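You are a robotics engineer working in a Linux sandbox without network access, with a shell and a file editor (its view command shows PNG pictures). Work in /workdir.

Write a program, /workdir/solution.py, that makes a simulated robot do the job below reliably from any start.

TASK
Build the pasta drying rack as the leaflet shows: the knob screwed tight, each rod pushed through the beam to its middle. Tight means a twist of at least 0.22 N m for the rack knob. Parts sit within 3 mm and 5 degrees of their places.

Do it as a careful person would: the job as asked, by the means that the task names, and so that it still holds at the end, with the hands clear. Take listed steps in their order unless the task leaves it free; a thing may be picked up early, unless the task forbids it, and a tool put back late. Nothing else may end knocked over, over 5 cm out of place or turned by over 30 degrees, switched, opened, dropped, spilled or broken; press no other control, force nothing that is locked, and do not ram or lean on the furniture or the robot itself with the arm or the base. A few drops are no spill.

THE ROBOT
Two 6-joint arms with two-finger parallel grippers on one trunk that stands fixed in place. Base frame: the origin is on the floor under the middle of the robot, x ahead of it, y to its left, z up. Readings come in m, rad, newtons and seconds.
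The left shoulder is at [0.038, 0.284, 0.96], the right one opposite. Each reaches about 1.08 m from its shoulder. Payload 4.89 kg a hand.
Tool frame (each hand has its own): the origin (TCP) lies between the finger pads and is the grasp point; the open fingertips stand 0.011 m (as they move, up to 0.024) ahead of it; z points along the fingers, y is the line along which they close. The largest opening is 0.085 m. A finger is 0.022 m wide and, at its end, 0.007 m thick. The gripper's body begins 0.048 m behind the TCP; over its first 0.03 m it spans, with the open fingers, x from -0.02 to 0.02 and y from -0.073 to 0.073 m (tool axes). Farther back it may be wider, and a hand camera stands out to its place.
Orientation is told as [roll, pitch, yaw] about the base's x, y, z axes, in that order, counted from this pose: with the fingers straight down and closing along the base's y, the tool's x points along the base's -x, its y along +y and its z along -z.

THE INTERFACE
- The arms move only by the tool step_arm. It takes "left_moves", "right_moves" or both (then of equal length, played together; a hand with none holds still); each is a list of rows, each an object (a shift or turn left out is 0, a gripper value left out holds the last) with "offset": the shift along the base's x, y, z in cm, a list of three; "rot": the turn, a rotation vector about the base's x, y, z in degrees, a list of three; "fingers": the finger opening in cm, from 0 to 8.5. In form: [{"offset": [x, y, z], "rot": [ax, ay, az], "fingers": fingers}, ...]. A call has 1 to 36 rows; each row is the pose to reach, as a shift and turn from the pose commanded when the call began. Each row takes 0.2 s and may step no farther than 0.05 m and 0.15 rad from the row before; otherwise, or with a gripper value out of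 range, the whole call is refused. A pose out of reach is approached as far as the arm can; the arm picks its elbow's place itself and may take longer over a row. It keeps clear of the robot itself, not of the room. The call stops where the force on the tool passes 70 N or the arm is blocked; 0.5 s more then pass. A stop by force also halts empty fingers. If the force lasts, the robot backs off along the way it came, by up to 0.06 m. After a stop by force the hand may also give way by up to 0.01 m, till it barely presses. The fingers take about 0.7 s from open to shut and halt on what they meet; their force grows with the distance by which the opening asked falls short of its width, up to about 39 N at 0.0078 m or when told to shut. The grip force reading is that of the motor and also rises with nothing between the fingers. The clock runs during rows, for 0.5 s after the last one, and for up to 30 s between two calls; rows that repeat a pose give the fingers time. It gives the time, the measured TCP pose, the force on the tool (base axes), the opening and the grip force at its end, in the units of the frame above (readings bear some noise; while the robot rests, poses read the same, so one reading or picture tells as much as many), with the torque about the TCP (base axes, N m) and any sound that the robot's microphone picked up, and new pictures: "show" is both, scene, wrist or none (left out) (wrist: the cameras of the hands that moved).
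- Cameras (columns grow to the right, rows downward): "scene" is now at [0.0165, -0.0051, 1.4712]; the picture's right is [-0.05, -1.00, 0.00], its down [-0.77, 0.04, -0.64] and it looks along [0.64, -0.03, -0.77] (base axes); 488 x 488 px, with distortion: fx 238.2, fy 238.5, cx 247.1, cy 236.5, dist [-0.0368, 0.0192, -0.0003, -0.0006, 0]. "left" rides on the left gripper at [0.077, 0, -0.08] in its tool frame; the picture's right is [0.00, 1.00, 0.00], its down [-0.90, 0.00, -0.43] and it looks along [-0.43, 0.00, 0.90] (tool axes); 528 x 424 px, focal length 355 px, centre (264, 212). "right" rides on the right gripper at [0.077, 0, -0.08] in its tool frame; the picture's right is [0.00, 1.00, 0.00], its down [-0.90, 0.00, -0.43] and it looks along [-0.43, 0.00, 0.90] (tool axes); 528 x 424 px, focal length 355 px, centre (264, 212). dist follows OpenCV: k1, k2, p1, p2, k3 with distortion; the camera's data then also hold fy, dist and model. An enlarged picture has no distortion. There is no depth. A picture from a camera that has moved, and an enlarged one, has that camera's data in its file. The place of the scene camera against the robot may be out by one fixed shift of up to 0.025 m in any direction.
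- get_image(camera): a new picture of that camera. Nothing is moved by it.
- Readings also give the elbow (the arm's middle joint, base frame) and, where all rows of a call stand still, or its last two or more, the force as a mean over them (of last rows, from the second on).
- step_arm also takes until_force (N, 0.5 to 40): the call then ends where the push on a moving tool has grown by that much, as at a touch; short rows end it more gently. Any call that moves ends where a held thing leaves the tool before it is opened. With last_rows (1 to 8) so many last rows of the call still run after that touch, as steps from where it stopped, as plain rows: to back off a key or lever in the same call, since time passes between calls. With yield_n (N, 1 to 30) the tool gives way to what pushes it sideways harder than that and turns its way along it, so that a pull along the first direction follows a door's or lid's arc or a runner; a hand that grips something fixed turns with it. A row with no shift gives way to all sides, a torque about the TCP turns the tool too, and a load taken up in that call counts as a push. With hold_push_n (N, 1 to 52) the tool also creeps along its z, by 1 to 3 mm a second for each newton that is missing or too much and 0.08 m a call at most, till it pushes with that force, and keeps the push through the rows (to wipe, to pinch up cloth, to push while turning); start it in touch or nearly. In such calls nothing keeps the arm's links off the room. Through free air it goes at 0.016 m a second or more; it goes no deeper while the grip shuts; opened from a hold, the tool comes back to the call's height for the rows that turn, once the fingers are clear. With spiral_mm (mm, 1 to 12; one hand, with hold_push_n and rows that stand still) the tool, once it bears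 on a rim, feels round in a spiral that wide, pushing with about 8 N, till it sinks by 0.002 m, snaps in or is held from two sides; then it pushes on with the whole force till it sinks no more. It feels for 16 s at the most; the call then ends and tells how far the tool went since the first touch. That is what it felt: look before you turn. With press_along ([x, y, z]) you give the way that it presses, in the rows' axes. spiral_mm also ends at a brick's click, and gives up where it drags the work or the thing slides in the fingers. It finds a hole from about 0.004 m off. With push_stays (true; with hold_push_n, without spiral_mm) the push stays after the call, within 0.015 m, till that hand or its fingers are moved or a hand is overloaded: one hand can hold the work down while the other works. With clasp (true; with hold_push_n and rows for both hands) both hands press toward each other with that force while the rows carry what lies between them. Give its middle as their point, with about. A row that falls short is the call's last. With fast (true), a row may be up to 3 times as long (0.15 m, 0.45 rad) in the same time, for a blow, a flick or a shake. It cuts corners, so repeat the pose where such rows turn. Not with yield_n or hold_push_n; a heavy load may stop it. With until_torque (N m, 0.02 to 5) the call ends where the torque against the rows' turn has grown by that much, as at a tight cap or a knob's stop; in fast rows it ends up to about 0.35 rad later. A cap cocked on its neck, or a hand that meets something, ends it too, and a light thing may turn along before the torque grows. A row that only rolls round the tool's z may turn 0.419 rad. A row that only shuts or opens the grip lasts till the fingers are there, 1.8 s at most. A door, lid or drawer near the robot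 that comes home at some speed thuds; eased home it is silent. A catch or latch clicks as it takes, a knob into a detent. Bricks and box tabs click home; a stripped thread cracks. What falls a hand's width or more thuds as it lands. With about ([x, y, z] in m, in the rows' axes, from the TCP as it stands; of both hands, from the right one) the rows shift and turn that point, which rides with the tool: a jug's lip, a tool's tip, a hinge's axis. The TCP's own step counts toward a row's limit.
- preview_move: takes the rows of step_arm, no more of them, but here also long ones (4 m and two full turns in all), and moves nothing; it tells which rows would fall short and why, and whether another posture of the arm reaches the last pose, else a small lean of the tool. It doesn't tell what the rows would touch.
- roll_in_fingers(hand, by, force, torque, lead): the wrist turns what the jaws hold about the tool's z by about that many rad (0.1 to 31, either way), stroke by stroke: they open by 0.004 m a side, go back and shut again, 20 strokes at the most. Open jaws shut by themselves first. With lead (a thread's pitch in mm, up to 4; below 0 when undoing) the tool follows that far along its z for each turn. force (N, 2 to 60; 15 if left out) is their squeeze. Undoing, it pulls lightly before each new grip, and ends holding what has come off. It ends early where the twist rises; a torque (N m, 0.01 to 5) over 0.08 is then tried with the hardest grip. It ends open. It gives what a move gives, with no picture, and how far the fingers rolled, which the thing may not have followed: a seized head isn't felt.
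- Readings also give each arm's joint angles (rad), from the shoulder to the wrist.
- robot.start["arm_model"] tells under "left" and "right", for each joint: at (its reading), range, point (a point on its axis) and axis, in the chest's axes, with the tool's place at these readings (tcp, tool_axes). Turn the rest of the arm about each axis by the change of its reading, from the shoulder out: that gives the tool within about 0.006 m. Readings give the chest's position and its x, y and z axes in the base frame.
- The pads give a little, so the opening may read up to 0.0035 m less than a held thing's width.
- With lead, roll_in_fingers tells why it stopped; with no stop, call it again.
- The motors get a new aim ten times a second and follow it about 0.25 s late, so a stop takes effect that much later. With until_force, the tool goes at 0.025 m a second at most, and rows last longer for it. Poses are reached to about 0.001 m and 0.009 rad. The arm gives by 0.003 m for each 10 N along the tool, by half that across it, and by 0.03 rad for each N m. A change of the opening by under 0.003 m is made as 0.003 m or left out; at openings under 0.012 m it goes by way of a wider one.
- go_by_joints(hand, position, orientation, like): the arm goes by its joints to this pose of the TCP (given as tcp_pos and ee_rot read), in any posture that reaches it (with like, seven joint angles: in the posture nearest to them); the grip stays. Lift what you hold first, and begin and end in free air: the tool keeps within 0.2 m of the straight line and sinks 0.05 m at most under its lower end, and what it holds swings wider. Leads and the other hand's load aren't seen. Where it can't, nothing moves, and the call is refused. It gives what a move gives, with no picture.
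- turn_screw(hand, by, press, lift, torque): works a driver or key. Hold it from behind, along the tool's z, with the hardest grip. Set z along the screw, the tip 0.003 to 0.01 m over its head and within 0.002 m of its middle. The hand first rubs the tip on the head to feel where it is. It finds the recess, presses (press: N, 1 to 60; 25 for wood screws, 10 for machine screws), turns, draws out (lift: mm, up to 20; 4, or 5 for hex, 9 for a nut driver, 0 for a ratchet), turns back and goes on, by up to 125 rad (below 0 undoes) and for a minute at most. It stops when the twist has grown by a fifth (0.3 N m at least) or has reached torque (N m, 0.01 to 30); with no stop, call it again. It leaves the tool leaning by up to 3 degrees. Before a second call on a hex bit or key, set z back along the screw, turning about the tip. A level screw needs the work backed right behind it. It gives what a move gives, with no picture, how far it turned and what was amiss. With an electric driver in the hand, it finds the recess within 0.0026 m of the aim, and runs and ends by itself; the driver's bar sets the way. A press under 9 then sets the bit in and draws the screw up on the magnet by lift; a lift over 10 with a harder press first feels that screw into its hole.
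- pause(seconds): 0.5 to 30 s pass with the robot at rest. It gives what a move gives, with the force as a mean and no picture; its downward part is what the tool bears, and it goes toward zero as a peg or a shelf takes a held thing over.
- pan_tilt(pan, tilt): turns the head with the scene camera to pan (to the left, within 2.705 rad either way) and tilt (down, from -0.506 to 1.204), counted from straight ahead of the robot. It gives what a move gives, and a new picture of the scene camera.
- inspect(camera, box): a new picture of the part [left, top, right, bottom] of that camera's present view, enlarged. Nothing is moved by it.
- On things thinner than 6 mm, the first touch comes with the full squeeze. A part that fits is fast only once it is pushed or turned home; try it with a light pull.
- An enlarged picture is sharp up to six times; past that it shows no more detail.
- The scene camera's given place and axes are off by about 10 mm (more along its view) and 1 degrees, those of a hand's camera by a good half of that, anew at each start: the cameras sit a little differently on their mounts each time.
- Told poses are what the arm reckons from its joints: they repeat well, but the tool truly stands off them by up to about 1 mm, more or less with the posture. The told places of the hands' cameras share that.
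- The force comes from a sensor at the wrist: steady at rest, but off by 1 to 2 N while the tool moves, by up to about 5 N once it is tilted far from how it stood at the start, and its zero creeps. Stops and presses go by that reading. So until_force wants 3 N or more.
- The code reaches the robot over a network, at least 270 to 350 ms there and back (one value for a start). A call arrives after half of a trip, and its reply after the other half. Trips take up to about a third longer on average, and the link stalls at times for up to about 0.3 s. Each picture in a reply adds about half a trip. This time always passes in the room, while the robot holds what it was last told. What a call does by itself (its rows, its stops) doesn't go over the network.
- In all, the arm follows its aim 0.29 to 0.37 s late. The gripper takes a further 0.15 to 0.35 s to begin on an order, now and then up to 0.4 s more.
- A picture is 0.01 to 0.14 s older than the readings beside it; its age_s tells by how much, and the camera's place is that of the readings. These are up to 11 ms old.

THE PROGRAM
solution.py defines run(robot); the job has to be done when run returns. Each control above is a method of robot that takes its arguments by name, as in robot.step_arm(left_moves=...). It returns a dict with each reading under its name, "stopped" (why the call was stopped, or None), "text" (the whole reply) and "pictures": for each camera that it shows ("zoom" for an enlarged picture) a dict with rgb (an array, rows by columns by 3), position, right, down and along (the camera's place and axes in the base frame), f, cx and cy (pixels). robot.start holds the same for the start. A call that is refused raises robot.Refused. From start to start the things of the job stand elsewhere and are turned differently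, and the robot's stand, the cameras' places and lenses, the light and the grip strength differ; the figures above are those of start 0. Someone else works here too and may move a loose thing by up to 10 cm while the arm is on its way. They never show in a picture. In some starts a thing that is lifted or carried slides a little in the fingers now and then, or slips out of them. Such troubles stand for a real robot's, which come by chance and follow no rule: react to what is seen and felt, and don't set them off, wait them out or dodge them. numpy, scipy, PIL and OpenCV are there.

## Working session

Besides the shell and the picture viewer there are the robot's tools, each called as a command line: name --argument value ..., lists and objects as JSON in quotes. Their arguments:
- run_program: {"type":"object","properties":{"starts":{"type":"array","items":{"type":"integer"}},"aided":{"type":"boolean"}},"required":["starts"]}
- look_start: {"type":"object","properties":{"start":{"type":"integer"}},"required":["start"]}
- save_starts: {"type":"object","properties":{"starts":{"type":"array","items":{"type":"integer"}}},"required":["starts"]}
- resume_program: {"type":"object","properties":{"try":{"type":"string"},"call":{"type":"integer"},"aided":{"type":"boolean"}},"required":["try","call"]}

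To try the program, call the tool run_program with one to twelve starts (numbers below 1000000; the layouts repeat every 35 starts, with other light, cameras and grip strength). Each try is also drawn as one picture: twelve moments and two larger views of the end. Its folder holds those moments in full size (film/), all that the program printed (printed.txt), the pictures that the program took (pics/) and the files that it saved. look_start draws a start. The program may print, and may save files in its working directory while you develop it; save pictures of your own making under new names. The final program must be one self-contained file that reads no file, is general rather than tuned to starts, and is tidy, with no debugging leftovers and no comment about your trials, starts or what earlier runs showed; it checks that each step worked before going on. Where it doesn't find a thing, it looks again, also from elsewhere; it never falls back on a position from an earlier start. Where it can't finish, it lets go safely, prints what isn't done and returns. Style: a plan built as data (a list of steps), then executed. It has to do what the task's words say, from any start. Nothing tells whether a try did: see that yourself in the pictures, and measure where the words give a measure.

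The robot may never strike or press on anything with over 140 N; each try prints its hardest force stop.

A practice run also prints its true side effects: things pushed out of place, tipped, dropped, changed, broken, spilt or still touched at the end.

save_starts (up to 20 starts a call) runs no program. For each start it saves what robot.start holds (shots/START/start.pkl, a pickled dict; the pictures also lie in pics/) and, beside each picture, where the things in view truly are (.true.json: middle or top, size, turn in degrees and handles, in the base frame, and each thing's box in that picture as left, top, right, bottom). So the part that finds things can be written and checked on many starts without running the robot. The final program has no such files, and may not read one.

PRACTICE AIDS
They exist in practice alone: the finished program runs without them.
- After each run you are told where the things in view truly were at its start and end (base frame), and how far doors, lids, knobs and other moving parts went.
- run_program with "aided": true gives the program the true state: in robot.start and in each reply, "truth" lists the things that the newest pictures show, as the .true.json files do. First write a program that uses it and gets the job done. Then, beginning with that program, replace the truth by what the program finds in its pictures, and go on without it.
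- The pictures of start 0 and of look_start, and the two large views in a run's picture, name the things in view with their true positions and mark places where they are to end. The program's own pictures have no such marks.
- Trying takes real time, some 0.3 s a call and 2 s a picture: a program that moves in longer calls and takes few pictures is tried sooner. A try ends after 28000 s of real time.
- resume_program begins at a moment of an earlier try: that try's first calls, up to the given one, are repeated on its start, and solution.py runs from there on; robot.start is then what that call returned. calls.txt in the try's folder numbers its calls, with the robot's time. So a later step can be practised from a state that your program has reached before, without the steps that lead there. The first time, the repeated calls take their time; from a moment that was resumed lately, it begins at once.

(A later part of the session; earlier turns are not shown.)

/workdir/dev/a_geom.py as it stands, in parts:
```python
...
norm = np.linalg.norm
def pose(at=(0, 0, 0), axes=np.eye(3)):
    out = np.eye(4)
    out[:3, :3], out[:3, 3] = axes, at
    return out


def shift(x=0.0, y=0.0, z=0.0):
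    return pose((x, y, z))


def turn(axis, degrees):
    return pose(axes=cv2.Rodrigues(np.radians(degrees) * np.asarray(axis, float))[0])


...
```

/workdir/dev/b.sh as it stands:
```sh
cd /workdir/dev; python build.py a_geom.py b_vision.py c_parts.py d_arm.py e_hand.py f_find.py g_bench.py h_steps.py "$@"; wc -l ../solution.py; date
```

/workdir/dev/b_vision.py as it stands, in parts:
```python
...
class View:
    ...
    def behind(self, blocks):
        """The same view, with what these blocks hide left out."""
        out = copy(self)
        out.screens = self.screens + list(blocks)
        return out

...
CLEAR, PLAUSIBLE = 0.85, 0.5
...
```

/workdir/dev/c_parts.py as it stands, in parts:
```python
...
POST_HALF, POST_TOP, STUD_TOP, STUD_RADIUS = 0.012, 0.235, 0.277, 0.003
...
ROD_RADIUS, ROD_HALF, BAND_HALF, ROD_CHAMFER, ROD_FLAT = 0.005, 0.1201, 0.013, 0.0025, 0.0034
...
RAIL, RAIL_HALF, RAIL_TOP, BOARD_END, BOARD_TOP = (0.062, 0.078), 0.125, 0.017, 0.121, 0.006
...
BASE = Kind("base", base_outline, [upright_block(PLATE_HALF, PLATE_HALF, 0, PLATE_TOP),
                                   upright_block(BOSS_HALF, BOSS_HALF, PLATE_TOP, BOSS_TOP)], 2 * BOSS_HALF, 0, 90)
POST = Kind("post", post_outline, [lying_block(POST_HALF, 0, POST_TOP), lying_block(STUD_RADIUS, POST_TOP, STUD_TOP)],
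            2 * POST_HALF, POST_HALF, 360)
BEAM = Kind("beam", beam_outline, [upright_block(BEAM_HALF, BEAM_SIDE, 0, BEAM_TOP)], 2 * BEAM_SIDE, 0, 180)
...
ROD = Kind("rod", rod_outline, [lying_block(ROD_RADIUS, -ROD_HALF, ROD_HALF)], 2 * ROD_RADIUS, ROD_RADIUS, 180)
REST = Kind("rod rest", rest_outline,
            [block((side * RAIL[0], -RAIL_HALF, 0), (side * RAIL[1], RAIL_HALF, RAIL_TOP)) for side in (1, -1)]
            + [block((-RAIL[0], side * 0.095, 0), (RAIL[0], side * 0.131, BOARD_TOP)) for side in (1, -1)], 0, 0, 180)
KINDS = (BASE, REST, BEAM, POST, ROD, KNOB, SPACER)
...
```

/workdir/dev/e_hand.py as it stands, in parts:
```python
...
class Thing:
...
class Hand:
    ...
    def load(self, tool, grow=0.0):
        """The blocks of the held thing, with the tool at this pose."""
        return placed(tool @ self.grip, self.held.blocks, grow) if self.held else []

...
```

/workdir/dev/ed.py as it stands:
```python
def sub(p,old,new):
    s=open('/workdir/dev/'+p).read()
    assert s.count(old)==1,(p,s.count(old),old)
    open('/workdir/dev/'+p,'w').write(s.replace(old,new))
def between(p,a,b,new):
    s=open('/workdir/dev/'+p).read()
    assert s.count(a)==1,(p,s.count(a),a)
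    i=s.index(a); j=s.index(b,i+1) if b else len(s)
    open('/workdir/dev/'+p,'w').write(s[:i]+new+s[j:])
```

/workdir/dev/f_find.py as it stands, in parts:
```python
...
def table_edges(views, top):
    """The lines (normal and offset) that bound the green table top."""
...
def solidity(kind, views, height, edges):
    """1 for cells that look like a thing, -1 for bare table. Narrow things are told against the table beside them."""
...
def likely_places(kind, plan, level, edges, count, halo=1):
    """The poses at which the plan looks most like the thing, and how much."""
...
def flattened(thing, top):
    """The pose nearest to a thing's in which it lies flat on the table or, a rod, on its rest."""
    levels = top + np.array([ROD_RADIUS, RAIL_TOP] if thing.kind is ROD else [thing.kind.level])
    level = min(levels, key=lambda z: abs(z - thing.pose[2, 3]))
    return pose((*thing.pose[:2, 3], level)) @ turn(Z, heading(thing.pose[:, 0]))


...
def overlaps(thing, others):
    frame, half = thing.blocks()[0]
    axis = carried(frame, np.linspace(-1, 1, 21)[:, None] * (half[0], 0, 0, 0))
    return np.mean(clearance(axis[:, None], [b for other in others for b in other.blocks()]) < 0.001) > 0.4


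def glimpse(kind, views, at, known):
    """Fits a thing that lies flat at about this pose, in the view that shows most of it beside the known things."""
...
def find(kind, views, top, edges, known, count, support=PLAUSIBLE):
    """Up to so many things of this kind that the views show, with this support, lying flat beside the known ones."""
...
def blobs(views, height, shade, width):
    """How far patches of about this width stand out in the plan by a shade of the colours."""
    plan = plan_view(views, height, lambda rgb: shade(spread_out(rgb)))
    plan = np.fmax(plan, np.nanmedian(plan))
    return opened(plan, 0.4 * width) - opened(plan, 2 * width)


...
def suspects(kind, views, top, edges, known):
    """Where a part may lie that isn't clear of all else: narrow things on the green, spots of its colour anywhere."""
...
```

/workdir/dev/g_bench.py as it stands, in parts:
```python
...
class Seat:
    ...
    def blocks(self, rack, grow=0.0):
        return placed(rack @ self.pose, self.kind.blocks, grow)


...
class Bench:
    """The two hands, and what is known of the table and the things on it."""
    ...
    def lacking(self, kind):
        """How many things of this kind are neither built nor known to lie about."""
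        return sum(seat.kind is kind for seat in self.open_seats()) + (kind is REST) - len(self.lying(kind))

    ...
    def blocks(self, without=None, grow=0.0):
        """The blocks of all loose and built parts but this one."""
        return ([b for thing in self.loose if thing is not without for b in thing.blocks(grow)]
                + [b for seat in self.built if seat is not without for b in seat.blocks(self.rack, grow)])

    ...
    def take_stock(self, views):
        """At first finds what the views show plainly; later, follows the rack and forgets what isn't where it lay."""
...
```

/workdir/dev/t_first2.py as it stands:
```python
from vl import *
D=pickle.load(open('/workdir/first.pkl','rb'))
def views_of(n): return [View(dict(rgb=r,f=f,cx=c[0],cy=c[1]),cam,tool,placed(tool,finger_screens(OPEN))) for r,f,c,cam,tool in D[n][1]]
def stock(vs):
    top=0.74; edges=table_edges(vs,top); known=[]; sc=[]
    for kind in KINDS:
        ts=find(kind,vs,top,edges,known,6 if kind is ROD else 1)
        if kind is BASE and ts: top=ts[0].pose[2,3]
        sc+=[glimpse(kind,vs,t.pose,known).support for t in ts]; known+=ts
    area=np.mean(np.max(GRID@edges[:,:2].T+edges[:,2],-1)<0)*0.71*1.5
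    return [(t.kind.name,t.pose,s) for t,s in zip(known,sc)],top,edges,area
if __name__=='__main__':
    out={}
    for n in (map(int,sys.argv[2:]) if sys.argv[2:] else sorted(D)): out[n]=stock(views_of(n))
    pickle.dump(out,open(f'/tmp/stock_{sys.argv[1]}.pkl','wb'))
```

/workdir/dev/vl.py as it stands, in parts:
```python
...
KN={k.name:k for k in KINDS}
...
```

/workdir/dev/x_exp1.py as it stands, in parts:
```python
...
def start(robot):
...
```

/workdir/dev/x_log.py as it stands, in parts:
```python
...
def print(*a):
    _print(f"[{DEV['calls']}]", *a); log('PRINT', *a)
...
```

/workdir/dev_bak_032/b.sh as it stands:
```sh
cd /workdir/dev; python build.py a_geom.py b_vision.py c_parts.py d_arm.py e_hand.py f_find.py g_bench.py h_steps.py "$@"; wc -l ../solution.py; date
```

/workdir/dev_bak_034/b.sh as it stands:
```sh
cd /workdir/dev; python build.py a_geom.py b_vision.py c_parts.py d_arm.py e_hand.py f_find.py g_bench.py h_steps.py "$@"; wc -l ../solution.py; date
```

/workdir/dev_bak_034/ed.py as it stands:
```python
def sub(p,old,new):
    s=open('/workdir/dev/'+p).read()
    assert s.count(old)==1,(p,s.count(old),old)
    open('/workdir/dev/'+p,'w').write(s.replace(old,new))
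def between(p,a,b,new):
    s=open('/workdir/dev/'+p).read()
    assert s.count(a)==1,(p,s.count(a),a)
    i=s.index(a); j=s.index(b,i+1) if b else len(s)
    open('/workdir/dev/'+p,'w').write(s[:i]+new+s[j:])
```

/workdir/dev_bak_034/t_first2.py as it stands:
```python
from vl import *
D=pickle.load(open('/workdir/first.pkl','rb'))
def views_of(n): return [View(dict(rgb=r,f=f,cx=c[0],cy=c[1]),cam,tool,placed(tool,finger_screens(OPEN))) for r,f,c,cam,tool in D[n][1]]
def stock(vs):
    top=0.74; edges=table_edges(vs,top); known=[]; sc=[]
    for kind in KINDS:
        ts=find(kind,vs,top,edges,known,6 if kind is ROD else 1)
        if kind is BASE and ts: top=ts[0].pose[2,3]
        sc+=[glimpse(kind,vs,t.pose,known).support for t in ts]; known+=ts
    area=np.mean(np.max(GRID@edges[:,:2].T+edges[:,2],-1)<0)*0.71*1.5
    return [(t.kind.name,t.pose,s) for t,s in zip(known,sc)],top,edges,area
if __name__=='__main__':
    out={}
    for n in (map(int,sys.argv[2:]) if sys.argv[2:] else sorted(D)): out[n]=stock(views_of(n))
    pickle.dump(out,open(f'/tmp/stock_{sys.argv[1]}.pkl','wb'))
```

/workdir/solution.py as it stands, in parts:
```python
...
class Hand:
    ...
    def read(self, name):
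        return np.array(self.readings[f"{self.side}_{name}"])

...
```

```bash
cd /workdir/dev; export OMP_NUM_THREADS=1 OPENBLAS_NUM_THREADS=1; ls lay | tr '\n' ' '; python dry.py 1 2 3 4 5 6 7 8 9 10 2>&1 | cut -c1-220; wc -l /tmp/first3.txt; grep '!!' /tmp/first3.txt
```

```text
0.pkl 1.pkl 10.pkl 11.pkl 12.pkl 13.pkl 14.pkl 15.pkl 16.pkl 17.pkl 18.pkl 19.pkl 2.pkl 3.pkl 4.pkl 5.pkl 6.pkl 7.pkl 8.pkl 9.pkl 1 t883 pics93 cpu10 elbow0.34 site (0.80 0.11 -55) beam:l0>(0.86 0.33 0) post:l0>(0.71 -0.27 89) knob:l0>(0.86 0.42 0) spac:l0>(0.77 0.42 0) base:r14>(0.81 0.10 35) r32 r33 r32 r33 r32 r33 r32 r33 r35 r33 r35
2 t900 pics90 cpu11 elbow0.43 site (0.82 0.15 -45) beam:l0>(0.89 0.33 -29) post:l0>(0.99 0.36 150) knob:l0>(0.74 -0.12 0) base:r27>(0.82 0.15 45) r32 r33 r32 r33 r32 r33 r32 r33 r35 r33 r35 r33
3 t858 pics87 cpu9 elbow0.60 site (0.76 0.06 -45) post:l0>(0.97 0.13 135) knob:l0>(0.71 0.30 0) base:r0>(0.76 0.06 45) r32 r33 r32 r33 r32 r33 r32 r33 r35 r33 r35 r33
4 t888 pics93 cpu12 elbow0.59 site (0.76 0.06 -45) beam:l0>(0.83 0.33 0) post:l0>(0.71 0.42 0) spac:l0>(0.86 0.27 -29) base:r0>(0.76 0.06 45) post:l0>(0.97 0.07 135) r32 r33 r32 r33 r32 r33 r32 r33 r35 r33 r35
5 t849 pics87 cpu11 elbow0.61 site (0.76 0.06 -45) post:l0>(0.74 0.29 59) knob:l0>(0.71 0.42 0) base:r14>(0.76 0.06 45) r32 r33 r32 r33 r32 r33 r32 r33 r35 r33 r35 r33
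6 t848 pics87 cpu10 elbow0.42 site (0.76 0.06 -45) beam:l0>(0.83 0.42 0) post:l0>(0.97 0.07 135) base:r0>(0.76 0.06 45) r32 r33 r32 r33 r32 r33 r35 r33 r35 r33 r37!20 r33
7 t884 pics90 cpu12 elbow0.34 site (0.80 0.11 -55) post:l14>(0.92 0.21 89) knob:l0>(0.77 0.36 0) spac:l0>(0.83 0.45 0) base:r14>(0.81 0.10 35) r32 r33 r32 r33 r32 r33 r32 r33 r35 r33 r35 r33
8 t881 pics90 cpu10 elbow0.49 site (0.76 0.06 -45) beam:l0>(0.83 0.27 0) post:l0>(0.96 0.36 150) base:r0>(0.76 0.06 45) spac:l27>(0.92 0.18 0) r32 r33 r32 r33 r32 r33 r32 r33 r35 r33 r35 r33
9 t800 pics87 cpu11 elbow0.61 site (0.76 0.06 -45) beam:l0>(0.83 0.24 -15) post:l0>(0.74 0.52 -59) base:l0>(0.76 0.06 -45) r32 r33 r32 r33 r32 r33 r32 r33 r35 r33 r35 r33
10 t851 pics90 cpu11 elbow0.33 site (0.80 0.11 -55) beam:l0>(0.86 0.33 0) post:l0>(1.00 0.48 165) tight base:r14>(0.81 0.10 35) spac:l27>(0.89 0.42 0) r32 r33 r32 r33 r32 r33 r32 r33 r35 r33 r35
79 /tmp/first3.txt
25 beam 0.53/0.60|0.00/0.00 !!  post 0.52/0.99|0.00/0.00  rod 0.59/0.95|0.53/0.59  knob 0.74/0.97|0.67/0.62  spac 0.96/0.98|0.00/0.00
```

```bash
cd /workdir/dev; export OMP_NUM_THREADS=1 OPENBLAS_NUM_THREADS=1; cat t_sus6.py; timeout 400 python t_sus6.py 2>&1 | tail -40 | cut -c1-200
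```

```text
from t_first2 import *
s3=open('/workdir/dev/t_sus3.py').read()
import re
o=open('/workdir/dev_bak_032/f_find.py').read(); g=dict(G); exec(o[o.index('def suspects'):o.index('ATTITUDES =')],g)
V=[g['suspects'],suspects]
exec(s3[s3.index('cases=[]'):s3.index('for c in cases: print')])
for c in cases:
    r=one(c)
    if r[-1]!=[0,0]: print(*r,flush=True)
B=pickle.load(open('/tmp/stock_new.pkl','rb'))
for kind in (SPACER,KNOB,BEAM,POST):
  R=[]
  for n in sorted(B)[::1 if kind in SHADES else 12]:
    vs=views_of(n); L,top,edges,_=B[n]
    known=[Thing(KN[k],p) for k,p,s in L if k!=kind.name]; t=[p for k,p,s in L if k==kind.name]
    if not t or t[0][0,3]>1.01: continue
    mid=lambda p:(p@kind.blocks[0].frame)[:2,3]
    r=[next((j for j,s in enumerate(v(kind,vs,top,edges,known)) if norm(mid(s)-mid(t[0]))<0.024),9) for v in V]; R.append(r)
    if r[1]>1: print(kind.name,n,r)
  R=np.array(R); print(kind.name,len(R),(R==0).sum(0),(R<9).sum(0))
025_start12 214 knob [0.754 0.093 0.788] ['-', 6]
025_start12 269 knob [0.754 0.093 0.788] ['-', '-']
025_start3 74 knob [0.772 0.282 0.753] [1, 0]
025_start3 99 knob [0.739 0.27  0.756] [1, 1]
026_start5 63 knob [0.823 0.198 0.756] [1, 1]
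027_start70 72 knob [0.857 0.143 0.753] [1, 1]
027_start86 141 spacer ring [1.041 0.397 0.744] ['-', '-']
030_start1 98 spacer ring [0.744 0.209 0.75 ] [1, 0]
030_start1 145 spacer ring [0.744 0.209 0.75 ] [1, 0]
030_start6 134 spacer ring [0.709 0.36  0.75 ] ['-', '-']
030_start6 187 spacer ring [0.709 0.36  0.75 ] ['-', '-']
spacer ring 50 [9, 3]
spacer ring 71 [9, 9]
spacer ring 132 [9, 3]
spacer ring 66 [57 58] [60 65]
knob 76 [16 30] [73 76]
Traceback (most recent call last):
  File "/workdir/dev/t_sus6.py", line 18, in <module>
    r=[next((j for j,s in enumerate(v(kind,vs,top,edges,known)) if norm(mid(s)-mid(t[0]))<0.024),9) for v in V]; R.append(r)
                                    ~^^^^^^^^^^^^^^^^^^^^^^^^^
  File "<string>", line 6, in suspects
TypeError: solidity() missing 2 required positional arguments: 'height' and 'edges'
```

```bash
cd /workdir/dev; export OMP_NUM_THREADS=1 OPENBLAS_NUM_THREADS=1; cat > t_sus7.py <<'EOF'
from t_first2 import *
B=pickle.load(open('/workdir/first_truth.pkl','rb'))
for kind in (BEAM,POST):
  R=[]
  for n in sorted(B)[::6]+[25,214,209,132,71]:
    vs=views_of(n); L,top,_,_=B[n]; edges=table_edges(vs,0.74)
    known=[Thing(KN[k],p) for k,p,s in L if k!=kind.name]; t=[p for k,p,s in L if k==kind.name]
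    if not t or t[0][0,3]>1.01: continue
    mid=lambda p:(p@kind.blocks[0].frame)[:2,3]
    r=next((j for j,s in enumerate(suspects(kind,vs,top,edges,known)) if norm(mid(s)-mid(t[0]))<0.024),9); R.append((n,r))
  print(kind.name,R,flush=True)
EOF
timeout 500 python t_sus7.py; python t_first2.py x 25 214 209; python - <<'EOF'
import pickle,numpy as np
o=pickle.load(open('/tmp/first3.pkl','rb'))
for k in ('beam','post','rod','knob','spacer ring'):
    a=np.array([v for (n,kk),v in o.items() if kk==k]); print(k,'true support min',np.sort(a[:,1])[:5].round(2),'false max',np.sort(a[:,3])[-4:].round(2),'margin',np.sort(a[:,0]*a[:,1]-a[:,2]*a[:,3])[:4].round(2))
EOF
```

```text
beam [(0, 0), (6, 0), (12, 0), (22, 0), (28, 0), (34, 0), (48, 0), (54, 0), (81, 0), (89, 0), (110, 0), (117, 0), (129, 0), (214, 0), (25, 9), (214, 0), (209, 0), (132, 0), (71, 0)]
post [(0, 0), (6, 0), (12, 0), (22, 0), (28, 0), (34, 0), (48, 0), (54, 0), (81, 0), (89, 0), (110, 0), (117, 0), (129, 0), (214, 0), (25, 0), (214, 0), (209, 0), (132, 0), (71, 0)]
beam true support min [0.6  0.8  0.83 0.83 0.85] false max [0.76 0.79 0.8  0.86] margin [0.15 0.32 0.32 0.34]
post true support min [0.7  0.7  0.74 0.74 0.76] false max [0.78 0.78 0.78 0.79] margin [0.23 0.28 0.29 0.29]
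rod true support min [0.75 0.81 0.82 0.83 0.83] false max [0.72 0.72 0.72 0.74] margin [0.13 0.17 0.17 0.18]
knob true support min [0.83 0.84 0.85 0.87 0.88] false max [0.72 0.73 0.73 0.74] margin [0.3  0.32 0.39 0.43]
spacer ring true support min [0.82 0.82 0.82 0.82 0.83] false max [0.76 0.82 0.85 1.  ] margin [0.39 0.44 0.49 0.5 ]
```

```bash
cd /workdir/dev; export OMP_NUM_THREADS=1 OPENBLAS_NUM_THREADS=1; cat > /tmp/e2.py <<'EOF'
import sys; sys.path.insert(0,'/workdir/dev')
from ed import *
between('f_find.py','def find(kind, views','def blobs(','''def find(kind, views, top, edges, known, count, support=PLAUSIBLE):
    """Of so many likeliest things of this kind that lie flat beside the known ones, those with this support."""
    screens = [b for thing in known if {kind, thing.kind} != {ROD, REST} for b in thing.blocks(0.005)]
    ends = [np.eye(4)] + [shift(x=POST_TOP) @ turn(Z, 180)] * (kind is POST)
    level = top + (ROD_RADIUS + RAIL_TOP) / 2 if kind is ROD else top + kind.level
    plan = solidity(kind, [view.behind(screens) for view in views],
                    level + kind.blocks[0].frame[2, 3] + 0.7 * kind.blocks[0].half[2], edges)
    candidates, found = [], {}
    for at, likeness in likely_places(kind, plan, level, edges, count + 3):
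        fitted = max((glimpse(kind, views, at @ end, known) for end in ends), key=lambda f: (f.support - 0.5) * f.count)
        if likeness > 0.4 and fitted.support > PLAUSIBLE:
            candidates.append((likeness * fitted.support, fitted))
    for _, fitted in sorted(candidates, key=lambda entry: -entry[0]):
        thing = Thing(kind, fitted.pose)
        if kind is not BASE:
            thing.pose = flattened(thing, top)
        if len(found) < count and not overlaps(thing, known + list(found)):
            found[thing] = fitted.support
    return [thing for thing in found if found[thing] > support]


''')
EOF
python /tmp/e2.py; python lint.py; cat > t_first4.py <<'EOF'
"""the whole first stock-taking against the truth"""
from t_first2 import *
B=pickle.load(open('/workdir/first_truth.pkl','rb'))
class R: start=pickle.load(open('/workdir/shots/208/start.pkl','rb'))
for n in map(int,sys.argv[1:]):
    b=Bench(R); vs=views_of(n); b.take_stock(vs); L=B[n][0]
    mid=lambda k,p:(p@KN[k].blocks[0].frame)[:2,3]
    wrong=[(t.kind.name,t.pose[:2,3]) for t in b.loose if not any(k==t.kind.name and norm(mid(k,p)-mid(k,t.pose))<0.012 for k,p,s in L)]
    print(n,round(b.top,4),'lacking',[k.name for k in KINDS if b.lacking(k)],'wrong',wrong,flush=True)
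EOF
python t_first4.py 25 214 209 132 71 45 28 15 5 12 3 52 51 0
```

```text
unused run
unused arg base_outline eye
unused arg rest_outline eye
lines 2181 >120: 0 >130: 0
25 0.7379 lacking ['beam'] wrong []
214 0.7388 lacking [] wrong []
209 0.7364 lacking [] wrong []
132 0.7386 lacking [] wrong []
71 0.7373 lacking [] wrong []
45 0.7382 lacking [] wrong []
28 0.738 lacking [] wrong []
15 0.7394 lacking [] wrong []
5 0.7368 lacking [] wrong []
12 0.7373 lacking [] wrong []
3 0.7371 lacking [] wrong []
52 0.7394 lacking [] wrong []
51 0.7395 lacking [] wrong []
0 0.7387 lacking [] wrong []
```

```bash
cd /workdir/dev; export OMP_NUM_THREADS=1 OPENBLAS_NUM_THREADS=1; sh b.sh; python dry.py 11 12 | cut -c1-200; cp ../solution.py ../sol_clean_035.py; rm -rf ../dev_bak_035; mkdir ../dev_bak_035; cp [a-h]_*.py ../dev_bak_035/; python -c "import ast;ast.parse(open('/workdir/solution.py').read())"; grep -n "open(\|pickle\|imwrite\|savez" ../solution.py
```

```text
2181 ../solution.py
11 t795 pics87 cpu9 elbow0.35 site (0.76 0.06 -45) post:l0>(0.83 0.56 -75) base:l0>(0.76 0.06 -45) spac:l27>(0.95 0.45 0) r32 r33 r32 r33 r32 r33 r32 r33 r35 r33 r35 r33
12 t844 pics87 cpu9 elbow0.61 site (0.76 0.06 -45) beam:l0>(0.83 0.42 15) post:l0>(0.69 0.19 45) base:r14>(0.76 0.06 45) r32 r33 r32 r33 r32 r33 r32 r33 r35 r33 r35 r33
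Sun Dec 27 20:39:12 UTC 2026
```

run_program --starts '[25,214,175,176,177,178,179,180,181,182,183,184]'

```text
start 25: the program ran to its end; ended at 1080 s after 414 calls; force stops 0; side effects: none; picture: runs/035_start25/film.png
truly, at the start (base frame, m): pasta rack base middle [0.874, -0.18, 0.758], turned 101.0 degrees; rack post middle [0.907, -0.007, 0.752], turned -86.0 degrees; rack beam middle [0.966, 0.113, 0.755], turned -7.0 degrees; spacer ring middle [0.929, 0.182, 0.744], turned -149.0 degrees; drying rod middle [0.781, -0.49, 0.757], turned 10.0 degrees; drying rod middle [0.82, -0.483, 0.757], turned 10.0 degrees; drying rod middle [0.859, -0.476, 0.757], turned 10.0 degrees; drying rod middle [0.899, -0.468, 0.757], turned 10.0 degrees; drying rod middle [0.938, -0.461, 0.757], turned 10.0 degrees; drying rod middle [0.977, -0.454, 0.757], turned 10.0 degrees; rack knob middle [0.744, 0.274, 0.753], turned 29.0 degrees
truly, at the end (base frame, m): pasta rack base middle [0.809, 0.107, 0.758], turned 125.0 degrees; rack post middle [0.809, 0.107, 0.884], turned -145.0 degrees; rack beam middle [0.809, 0.107, 0.99], turned -56.0 degrees; spacer ring middle [0.809, 0.106, 1.009], turned -86.0 degrees; drying rod middle [0.877, 0.008, 0.991], turned 125.0 degrees; drying rod middle [0.832, 0.074, 0.991], turned 125.0 degrees; drying rod middle [0.786, 0.14, 0.991], turned 125.0 degrees; drying rod middle [0.854, 0.04, 0.991], turned 125.0 degrees; drying rod middle [0.764, 0.173, 0.991], turned 125.0 degrees; drying rod middle [0.742, 0.206, 0.991], turned 124.0 degrees; rack knob middle [0.809, 0.107, 1.027], turned -27.0 degrees
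The rack is built.

start 214: the program ran to its end; ended at 1094 s after 429 calls; force stops 0; side effects: none; picture: runs/035_start214/film.png
truly, at the start (base frame, m): pasta rack base middle [0.8, -0.142, 0.758], turned -105.0 degrees; rack post middle [0.815, 0.015, 0.752], turned -95.0 degrees; rack beam middle [0.817, 0.106, 0.755], turned -165.0 degrees; spacer ring middle [0.775, 0.209, 0.744], turned 155.0 degrees; drying rod middle [0.698, -0.456, 0.757], turned 16.0 degrees; drying rod middle [0.736, -0.445, 0.757], turned 16.0 degrees; drying rod middle [0.775, -0.433, 0.757], turned 16.0 degrees; drying rod middle [0.813, -0.422, 0.757], turned 16.0 degrees; drying rod middle [0.851, -0.411, 0.757], turned 16.0 degrees; drying rod middle [0.89, -0.399, 0.757], turned 16.0 degrees; rack knob middle [0.911, 0.231, 0.753], turned 29.0 degrees; rod rest middle [0.794, -0.427, 0.748], turned -74.0 degrees
truly, at the end (base frame, m): pasta rack base middle [0.761, 0.061, 0.758], turned -44.0 degrees; rack post middle [0.761, 0.061, 0.884], turned -134.0 degrees; rack beam middle [0.761, 0.061, 0.99], turned 136.0 degrees; spacer ring middle [0.761, 0.062, 1.009], turned 107.0 degrees; drying rod middle [0.848, -0.022, 0.991], turned 136.0 degrees; drying rod middle [0.79, 0.034, 0.991], turned 136.0 degrees; drying rod middle [0.733, 0.089, 0.991], turned 136.0 degrees; drying rod middle [0.819, 0.006, 0.991], turned 137.0 degrees; drying rod middle [0.703, 0.117, 0.991], turned 136.0 degrees; drying rod middle [0.675, 0.145, 0.991], turned -44.0 degrees; rack knob middle [0.761, 0.061, 1.027], turned -7.0 degrees
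The rack is built.

start 175: the program ran to its end; ended at 1106 s after 378 calls; force stops 0; side effects: none; picture: runs/035_start175/film.png
truly, at the start (base frame, m): pasta rack base middle [0.76, -0.093, 0.758], turned -21.0 degrees; rack post middle [0.839, 0.074, 0.752], turned -92.0 degrees; rack beam middle [0.704, 0.267, 0.755], turned 105.0 degrees; spacer ring middle [0.847, 0.204, 0.744], turned -158.0 degrees; drying rod middle [0.841, -0.351, 0.757], turned -25.0 degrees; drying rod middle [0.877, -0.368, 0.757], turned -25.0 degrees; drying rod middle [0.914, -0.385, 0.757], turned -25.0 degrees; drying rod middle [0.95, -0.403, 0.757], turned -25.0 degrees; drying rod middle [0.986, -0.42, 0.757], turned -25.0 degrees; drying rod middle [1.022, -0.437, 0.757], turned -25.0 degrees; rack knob middle [0.796, 0.165, 0.753], turned -165.0 degrees
truly, at the end (base frame, m): pasta rack base middle [0.76, -0.093, 0.758], turned -21.0 degrees; rack post middle [0.839, 0.074, 0.752], turned -92.0 degrees; rack beam middle [0.704, 0.267, 0.755], turned 105.0 degrees; spacer ring middle [0.847, 0.204, 0.744], turned -158.0 degrees; drying rod middle [0.841, -0.351, 0.757], turned -25.0 degrees; drying rod middle [0.877, -0.368, 0.757], turned -25.0 degrees; drying rod middle [0.914, -0.385, 0.757], turned -25.0 degrees; drying rod middle [0.95, -0.403, 0.757], turned -25.0 degrees; drying rod middle [0.986, -0.42, 0.757], turned -25.0 degrees; drying rod middle [1.022, -0.437, 0.757], turned -25.0 degrees; rack knob middle [0.796, 0.165, 0.753], turned -165.0 degrees
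find the parts: not to be found: spacer ring
find the parts: not to be found: spacer ring
find the parts: not to be found: spacer ring
find the parts: not to be found: spacer ring
find the parts: not to be found: spacer ring
find the parts: not to be found: spacer ring
Not done: measure the table's height; stand the post in the socket; lay the beam on the post; put the spacer ring on the stud; screw the knob on; tighten the knob; push the first inner rod to its middle; push the second inner rod to its middle; push the first middle rod to its middle; push the second middle rod to its middle; push the first outer rod to its middle; push the second outer rod to its middle; check all rods; square the beam to the base; take the hands away

start 176: the program ran to its end; ended at 1101 s after 436 calls; force stops 0; side effects: none; picture: runs/035_start176/film.png
truly, at the start (base frame, m): pasta rack base middle [0.904, -0.128, 0.758], turned 7.0 degrees; rack post middle [0.878, 0.055, 0.752], turned -88.0 degrees; rack beam middle [0.844, 0.122, 0.755], turned -5.0 degrees; spacer ring middle [0.763, 0.229, 0.744], turned -43.0 degrees; drying rod middle [0.809, -0.446, 0.757], turned 23.0 degrees; drying rod middle [0.845, -0.43, 0.757], turned 23.0 degrees; drying rod middle [0.882, -0.415, 0.757], turned 23.0 degrees; drying rod middle [0.919, -0.399, 0.757], turned 23.0 degrees; drying rod middle [0.956, -0.384, 0.757], turned 23.0 degrees; drying rod middle [0.993, -0.368, 0.757], turned 23.0 degrees; rack knob middle [0.861, 0.244, 0.753], turned -83.0 degrees
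truly, at the end (base frame, m): pasta rack base middle [0.823, 0.153, 0.758], turned 46.0 degrees; rack post middle [0.823, 0.153, 0.884], turned -135.0 degrees; rack beam middle [0.823, 0.153, 0.99], turned -45.0 degrees; spacer ring middle [0.823, 0.153, 1.009], turned -73.0 degrees; drying rod middle [0.909, 0.07, 0.991], turned 135.0 degrees; drying rod middle [0.851, 0.125, 0.991], turned 136.0 degrees; drying rod middle [0.795, 0.181, 0.991], turned 135.0 degrees; drying rod middle [0.88, 0.097, 0.991], turned 136.0 degrees; drying rod middle [0.767, 0.21, 0.991], turned 135.0 degrees; drying rod middle [0.738, 0.238, 0.991], turned -45.0 degrees; rack knob middle [0.823, 0.153, 1.027], turned -135.0 degrees
The rack is built.

start 177: the program ran to its end; ended at 1158 s after 417 calls; force stops 0; side effects: none; picture: runs/035_start177/film.png
truly, at the start (base frame, m): pasta rack base middle [0.983, -0.13, 0.758], turned -90.0 degrees; rack post middle [0.894, 0.067, 0.752], turned -92.0 degrees; rack beam middle [0.858, 0.117, 0.755], turned -2.0 degrees; spacer ring middle [0.8, -0.125, 0.744], turned 141.0 degrees; drying rod middle [0.741, -0.385, 0.757], turned -6.0 degrees; drying rod middle [0.78, -0.389, 0.757], turned -6.0 degrees; drying rod middle [0.82, -0.393, 0.757], turned -6.0 degrees; drying rod middle [0.86, -0.398, 0.757], turned -6.0 degrees; drying rod middle [0.9, -0.402, 0.757], turned -6.0 degrees; drying rod middle [0.939, -0.406, 0.757], turned -6.0 degrees; rack knob middle [0.805, 0.178, 0.753], turned -167.0 degrees; rod rest middle [0.841, -0.396, 0.748], turned -96.0 degrees
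truly, at the end (base frame, m): pasta rack base middle [0.821, 0.15, 0.758], turned -45.0 degrees; rack post middle [0.821, 0.15, 0.884], turned -135.0 degrees; rack beam middle [0.821, 0.151, 0.99], turned -45.0 degrees; spacer ring middle [0.821, 0.15, 1.009], turned 156.0 degrees; drying rod middle [0.737, 0.236, 0.991], turned 135.0 degrees; drying rod middle [0.878, 0.095, 0.991], turned 135.0 degrees; drying rod middle [0.793, 0.179, 0.991], turned 135.0 degrees; drying rod middle [0.849, 0.123, 0.991], turned 135.0 degrees; drying rod middle [0.764, 0.208, 0.991], turned -45.0 degrees; drying rod middle [0.907, 0.067, 0.991], turned -45.0 degrees; rack knob middle [0.821, 0.15, 1.027], turned -157.0 degrees
lay the beam on the post: the beam isn't where it lay
The rack is built.

start 178: the program ran to its end; ended at 1112 s after 417 calls; force stops 0; side effects: none; picture: runs/035_start178/film.png
truly, at the start (base frame, m): pasta rack base middle [0.821, -0.024, 0.758], turned 85.0 degrees; rack post middle [0.912, 0.132, 0.752], turned -79.0 degrees; rack beam middle [0.791, 0.391, 0.755], turned -5.0 degrees; spacer ring middle [0.905, 0.303, 0.744], turned -42.0 degrees; drying rod middle [0.751, -0.354, 0.757], turned 0.0 degrees; drying rod middle [0.791, -0.354, 0.757], turned 0.0 degrees; drying rod middle [0.831, -0.355, 0.757], turned 0.0 degrees; drying rod middle [0.871, -0.355, 0.757], turned 0.0 degrees; drying rod middle [0.911, -0.355, 0.757], turned 0.0 degrees; drying rod middle [0.951, -0.355, 0.757], turned 0.0 degrees; rack knob middle [0.794, 0.214, 0.753], turned -133.0 degrees; rod rest middle [0.851, -0.355, 0.748], turned -90.0 degrees
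truly, at the end (base frame, m): pasta rack base middle [0.761, 0.06, 0.758], turned 135.0 degrees; rack post middle [0.761, 0.06, 0.884], turned -134.0 degrees; rack beam middle [0.761, 0.06, 0.99], turned -45.0 degrees; spacer ring middle [0.761, 0.06, 1.009], turned -44.0 degrees; drying rod middle [0.846, -0.025, 0.991], turned 135.0 degrees; drying rod middle [0.817, 0.003, 0.991], turned 135.0 degrees; drying rod middle [0.733, 0.089, 0.991], turned 135.0 degrees; drying rod middle [0.789, 0.032, 0.991], turned 135.0 degrees; drying rod middle [0.706, 0.118, 0.991], turned -45.0 degrees; drying rod middle [0.676, 0.145, 0.991], turned 135.0 degrees; rack knob middle [0.761, 0.06, 1.027], turned -171.0 degrees
clear the site: the fingers met something on their way to the post
The rack is built.

start 179: the program ran to its end; ended at 1276 s after 492 calls; force stops 0; side effects: none; picture: runs/035_start179/film.png
truly, at the start (base frame, m): pasta rack base middle [0.8, -0.142, 0.758], turned -105.0 degrees; rack post middle [0.815, 0.015, 0.752], turned -95.0 degrees; rack beam middle [0.817, 0.106, 0.755], turned -165.0 degrees; spacer ring middle [0.775, 0.209, 0.744], turned 155.0 degrees; drying rod middle [0.698, -0.456, 0.757], turned 16.0 degrees; drying rod middle [0.736, -0.444, 0.757], turned 16.0 degrees; drying rod middle [0.775, -0.433, 0.757], turned 16.0 degrees; drying rod middle [0.813, -0.422, 0.757], turned 16.0 degrees; drying rod middle [0.852, -0.41, 0.757], turned 16.0 degrees; drying rod middle [0.89, -0.399, 0.757], turned 16.0 degrees; rack knob middle [0.911, 0.232, 0.753], turned 29.0 degrees; rod rest middle [0.795, -0.427, 0.748], turned -74.0 degrees
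truly, at the end (base frame, m): pasta rack base middle [0.763, 0.061, 0.758], turned -45.0 degrees; rack post middle [0.763, 0.061, 0.884], turned -135.0 degrees; rack beam middle [0.763, 0.062, 0.99], turned 135.0 degrees; spacer ring middle [0.763, 0.061, 1.009], turned 106.0 degrees; drying rod middle [0.849, -0.023, 0.991], turned 135.0 degrees; drying rod middle [0.792, 0.033, 0.991], turned -45.0 degrees; drying rod middle [0.734, 0.089, 0.991], turned 135.0 degrees; drying rod middle [0.821, 0.006, 0.991], turned 136.0 degrees; drying rod middle [0.707, 0.119, 0.991], turned -44.0 degrees; drying rod middle [0.679, 0.147, 0.991], turned -45.0 degrees; rack knob middle [0.763, 0.061, 1.027], turned -1.0 degrees
push the first inner rod to its middle: the beam isn't where it was
The rack is built.

start 180: the program ran to its end; ended at 1232 s after 438 calls; force stops 0; side effects: none; picture: runs/035_start180/film.png
truly, at the start (base frame, m): pasta rack base middle [0.9, -0.06, 0.758], turned -95.0 degrees; rack post middle [0.858, 0.1, 0.752], turned -90.0 degrees; rack beam middle [0.904, 0.292, 0.755], turned -97.0 degrees; spacer ring middle [0.666, 0.242, 0.744], turned 52.0 degrees; drying rod middle [0.73, -0.355, 0.757], turned -7.0 degrees; drying rod middle [0.77, -0.36, 0.757], turned -7.0 degrees; drying rod middle [0.809, -0.365, 0.757], turned -7.0 degrees; drying rod middle [0.849, -0.369, 0.757], turned -7.0 degrees; drying rod middle [0.889, -0.374, 0.757], turned -7.0 degrees; drying rod middle [0.929, -0.379, 0.757], turned -7.0 degrees; rack knob middle [0.723, -0.02, 0.753], turned 35.0 degrees; rod rest middle [0.83, -0.367, 0.748], turned -97.0 degrees
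truly, at the end (base frame, m): pasta rack base middle [0.76, 0.061, 0.758], turned -45.0 degrees; rack post middle [0.76, 0.061, 0.884], turned -135.0 degrees; rack beam middle [0.76, 0.061, 0.99], turned 134.0 degrees; spacer ring middle [0.76, 0.061, 1.009], turned 37.0 degrees; drying rod middle [0.844, -0.025, 0.991], turned -46.0 degrees; drying rod middle [0.705, 0.119, 0.991], turned -46.0 degrees; drying rod middle [0.817, 0.003, 0.991], turned -46.0 degrees; drying rod middle [0.732, 0.089, 0.991], turned -46.0 degrees; drying rod middle [0.788, 0.032, 0.991], turned -46.0 degrees; drying rod middle [0.675, 0.146, 0.991], turned 134.0 degrees; rack knob middle [0.76, 0.061, 1.027], turned 24.0 degrees
clear the site: the fingers met something on their way to the post
push the second outer rod to its middle: the rod slipped out of the fingers
The rack is built.

start 181: the program ran to its end; ended at 1073 s after 400 calls; force stops 0; side effects: none; picture: runs/035_start181/film.png
truly, at the start (base frame, m): pasta rack base middle [0.85, -0.059, 0.758], turned 139.0 degrees; rack post middle [0.808, 0.145, 0.752], turned -85.0 degrees; rack beam middle [0.776, 0.201, 0.755], turned -2.0 degrees; spacer ring middle [0.955, 0.216, 0.744], turned -16.0 degrees; drying rod middle [0.867, -0.39, 0.757], turned 21.0 degrees; drying rod middle [0.905, -0.376, 0.757], turned 21.0 degrees; drying rod middle [0.942, -0.362, 0.757], turned 21.0 degrees; drying rod middle [0.98, -0.348, 0.757], turned 21.0 degrees; drying rod middle [1.017, -0.334, 0.757], turned 21.0 degrees; drying rod middle [1.055, -0.32, 0.757], turned 21.0 degrees; rack knob middle [0.815, 0.325, 0.753], turned 175.0 degrees
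truly, at the end (base frame, m): pasta rack base middle [0.759, 0.058, 0.758], turned 135.0 degrees; rack post middle [0.759, 0.058, 0.884], turned -135.0 degrees; rack beam middle [0.758, 0.057, 0.99], turned -45.0 degrees; spacer ring middle [0.759, 0.057, 1.009], turned -32.0 degrees; drying rod middle [0.703, 0.115, 0.991], turned 135.0 degrees; drying rod middle [0.786, 0.029, 0.991], turned 135.0 degrees; drying rod middle [0.731, 0.087, 0.991], turned 135.0 degrees; drying rod middle [0.815, 0.0, 0.991], turned 135.0 degrees; drying rod middle [0.843, -0.027, 0.991], turned -46.0 degrees; drying rod middle [0.674, 0.142, 0.991], turned -45.0 degrees; rack knob middle [0.759, 0.058, 1.027], turned 138.0 degrees
The rack is built.

start 182: the program ran to its end; ended at 1101 s after 420 calls; force stops 0; side effects: none; picture: runs/035_start182/film.png
truly, at the start (base frame, m): pasta rack base middle [0.857, -0.112, 0.758], turned 65.0 degrees; rack post middle [0.967, 0.046, 0.752], turned -90.0 degrees; rack beam middle [1.027, 0.238, 0.755], turned 80.0 degrees; spacer ring middle [0.842, 0.264, 0.744], turned -118.0 degrees; drying rod middle [0.723, -0.416, 0.757], turned -1.0 degrees; drying rod middle [0.763, -0.416, 0.757], turned -1.0 degrees; drying rod middle [0.803, -0.417, 0.757], turned -1.0 degrees; drying rod middle [0.843, -0.417, 0.757], turned -1.0 degrees; drying rod middle [0.883, -0.418, 0.757], turned -1.0 degrees; drying rod middle [0.923, -0.418, 0.757], turned -1.0 degrees; rack knob middle [0.744, 0.151, 0.753], turned -148.0 degrees; rod rest middle [0.824, -0.417, 0.748], turned -91.0 degrees
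truly, at the end (base frame, m): pasta rack base middle [0.824, 0.153, 0.758], turned 134.0 degrees; rack post middle [0.824, 0.153, 0.884], turned -135.0 degrees; rack beam middle [0.824, 0.153, 0.99], turned -46.0 degrees; spacer ring middle [0.824, 0.153, 1.009], turned -135.0 degrees; drying rod middle [0.741, 0.24, 0.991], turned 134.0 degrees; drying rod middle [0.769, 0.212, 0.991], turned 134.0 degrees; drying rod middle [0.881, 0.096, 0.991], turned 134.0 degrees; drying rod middle [0.797, 0.182, 0.991], turned 134.0 degrees; drying rod middle [0.852, 0.125, 0.991], turned 135.0 degrees; drying rod middle [0.908, 0.068, 0.991], turned -46.0 degrees; rack knob middle [0.824, 0.153, 1.027], turned 175.0 degrees
The rack is built.

start 183: the program ran to its end; ended at 1063 s after 399 calls; force stops 0; side effects: none; picture: runs/035_start183/film.png
truly, at the start (base frame, m): pasta rack base middle [0.822, -0.031, 0.758], turned -83.0 degrees; rack post middle [0.885, 0.12, 0.752], turned -91.0 degrees; rack beam middle [0.795, 0.297, 0.755], turned 98.0 degrees; spacer ring middle [1.048, 0.204, 0.744], turned -45.0 degrees; drying rod middle [0.709, -0.378, 0.757], turned 7.0 degrees; drying rod middle [0.749, -0.373, 0.757], turned 7.0 degrees; drying rod middle [0.789, -0.368, 0.757], turned 7.0 degrees; drying rod middle [0.828, -0.363, 0.757], turned 7.0 degrees; drying rod middle [0.868, -0.358, 0.757], turned 7.0 degrees; drying rod middle [0.908, -0.353, 0.757], turned 7.0 degrees; rack knob middle [0.715, 0.343, 0.753], turned 103.0 degrees; rod rest middle [0.809, -0.365, 0.748], turned -83.0 degrees
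truly, at the end (base frame, m): pasta rack base middle [0.761, 0.06, 0.758], turned -45.0 degrees; rack post middle [0.761, 0.06, 0.884], turned -135.0 degrees; rack beam middle [0.761, 0.06, 0.99], turned 135.0 degrees; spacer ring middle [0.761, 0.06, 1.009], turned -45.0 degrees; drying rod middle [0.846, -0.025, 0.991], turned 135.0 degrees; drying rod middle [0.817, 0.003, 0.991], turned 135.0 degrees; drying rod middle [0.733, 0.088, 0.991], turned 135.0 degrees; drying rod middle [0.789, 0.031, 0.991], turned 135.0 degrees; drying rod middle [0.705, 0.117, 0.991], turned 135.0 degrees; drying rod middle [0.676, 0.145, 0.991], turned 135.0 degrees; rack knob middle [0.761, 0.06, 1.027], turned 65.0 degrees
The rack is built.

start 184: the program ran to its end; ended at 1135 s after 460 calls; force stops 0; side effects: none; picture: runs/035_start184/film.png
truly, at the start (base frame, m): pasta rack base middle [0.778, -0.047, 0.758], turned 70.0 degrees; rack post middle [0.832, 0.109, 0.752], turned -93.0 degrees; rack beam middle [0.837, 0.164, 0.755], turned 0.0 degrees; spacer ring middle [0.907, 0.36, 0.744], turned 21.0 degrees; drying rod middle [0.693, -0.322, 0.757], turned 4.0 degrees; drying rod middle [0.733, -0.319, 0.757], turned 4.0 degrees; drying rod middle [0.773, -0.317, 0.757], turned 4.0 degrees; drying rod middle [0.813, -0.314, 0.757], turned 4.0 degrees; drying rod middle [0.853, -0.312, 0.757], turned 4.0 degrees; drying rod middle [0.893, -0.309, 0.757], turned 4.0 degrees; rack knob middle [0.76, 0.335, 0.753], turned -28.0 degrees; rod rest middle [0.793, -0.315, 0.748], turned -86.0 degrees
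truly, at the end (base frame, m): pasta rack base middle [0.762, 0.063, 0.758], turned 45.0 degrees; rack post middle [0.762, 0.063, 0.884], turned -135.0 degrees; rack beam middle [0.762, 0.064, 0.99], turned -45.0 degrees; spacer ring middle [0.762, 0.064, 1.009], turned 6.0 degrees; drying rod middle [0.847, -0.021, 0.991], turned -45.0 degrees; drying rod middle [0.706, 0.121, 0.991], turned -45.0 degrees; drying rod middle [0.82, 0.008, 0.991], turned 135.0 degrees; drying rod middle [0.734, 0.093, 0.991], turned 135.0 degrees; drying rod middle [0.791, 0.036, 0.991], turned 135.0 degrees; drying rod middle [0.678, 0.15, 0.991], turned 135.0 degrees; rack knob middle [0.762, 0.063, 1.027], turned -64.0 degrees
clear the site: it doesn't come right
The rack is built.
```

```bash
cd /workdir; cmp solution.py sol_clean_035.py && echo same; ls runs/035_start175 runs/035_start175/pics | head -70; sed -n 1,70p runs/035_start175/calls.txt | cut -c1-140
```

```text
same
runs/035_start175:
calls.txt
film
film.png
pics
printed.txt
solution.py

runs/035_start175/pics:
000_left.json
000_left.png
000_right.json
000_right.png
000_scene.json
000_scene.png
005_left.json
005_left.png
008_zoom.json
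008_zoom.png
010_zoom.json
010_zoom.png
013_left.json
013_left.png
018_right.json
018_right.png
021_zoom.json
021_zoom.png
023_zoom.json
023_zoom.png
026_right.json
026_right.png
028_right.json
028_right.png
032_left.json
032_left.png
035_left.json
035_left.png
038_zoom.json
038_zoom.png
040_zoom.json
040_zoom.png
043_zoom.json
043_zoom.png
045_zoom.json
045_zoom.png
050_zoom.json
050_zoom.png
052_zoom.json
052_zoom.png
057_zoom.json
057_zoom.png
059_zoom.json
059_zoom.png
062_zoom.json
062_zoom.png
064_zoom.json
064_zoom.png
067_zoom.json
067_zoom.png
069_zoom.json
069_zoom.png
072_zoom.json
072_zoom.png
074_zoom.json
074_zoom.png
077_zoom.json
077_zoom.png
079_zoom.json
079_zoom.png
082_left.json
1 2.9 s step_arm
2 6.5 s step_arm
3 9.3 s step_arm
4 9.7 s get_image
5 12.6 s step_arm
6 13.0 s inspect
7 16.0 s step_arm
8 16.3 s inspect
9 19.7 s step_arm
10 20.1 s get_image
11 24.0 s step_arm
12 27.4 s step_arm
13 30.5 s step_arm
14 30.8 s get_image
15 33.7 s step_arm
16 34.1 s inspect
17 37.0 s step_arm
18 37.3 s inspect
19 40.7 s step_arm
20 41.1 s get_image
21 44.8 s step_arm
22 45.2 s get_image
23 49.1 s step_arm
24 53.0 s step_arm
25 53.4 s get_image
26 57.1 s step_arm
27 57.5 s get_image
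28 66.9 s step_arm
29 67.2 s inspect
30 69.8 s step_arm
31 70.1 s inspect
32 77.6 s step_arm
33 78.0 s inspect
34 80.7 s step_arm
35 81.1 s inspect
36 89.6 s step_arm
37 94.7 s step_arm
38 95.0 s inspect
39 98.2 s step_arm
40 98.6 s inspect
41 107.6 s step_arm
42 113.4 s step_arm
43 113.7 s inspect
44 116.3 s step_arm
45 116.7 s inspect
46 123.6 s step_arm
47 123.9 s inspect
48 126.5 s step_arm
49 126.8 s inspect
50 135.7 s step_arm
51 136.0 s inspect
52 138.8 s step_arm
53 139.1 s inspect
54 145.9 s step_arm
55 146.2 s inspect
56 148.9 s step_arm
57 149.2 s inspect
58 158.2 s step_arm
59 158.5 s inspect
60 161.0 s step_arm
61 161.4 s inspect
62 169.8 s step_arm
63 170.2 s get_image
64 173.6 s step_arm
65 174.0 s get_image
66 178.2 s step_arm
67 181.8 s step_arm
68 182.2 s get_image
69 185.5 s step_arm
70 185.9 s get_image
```

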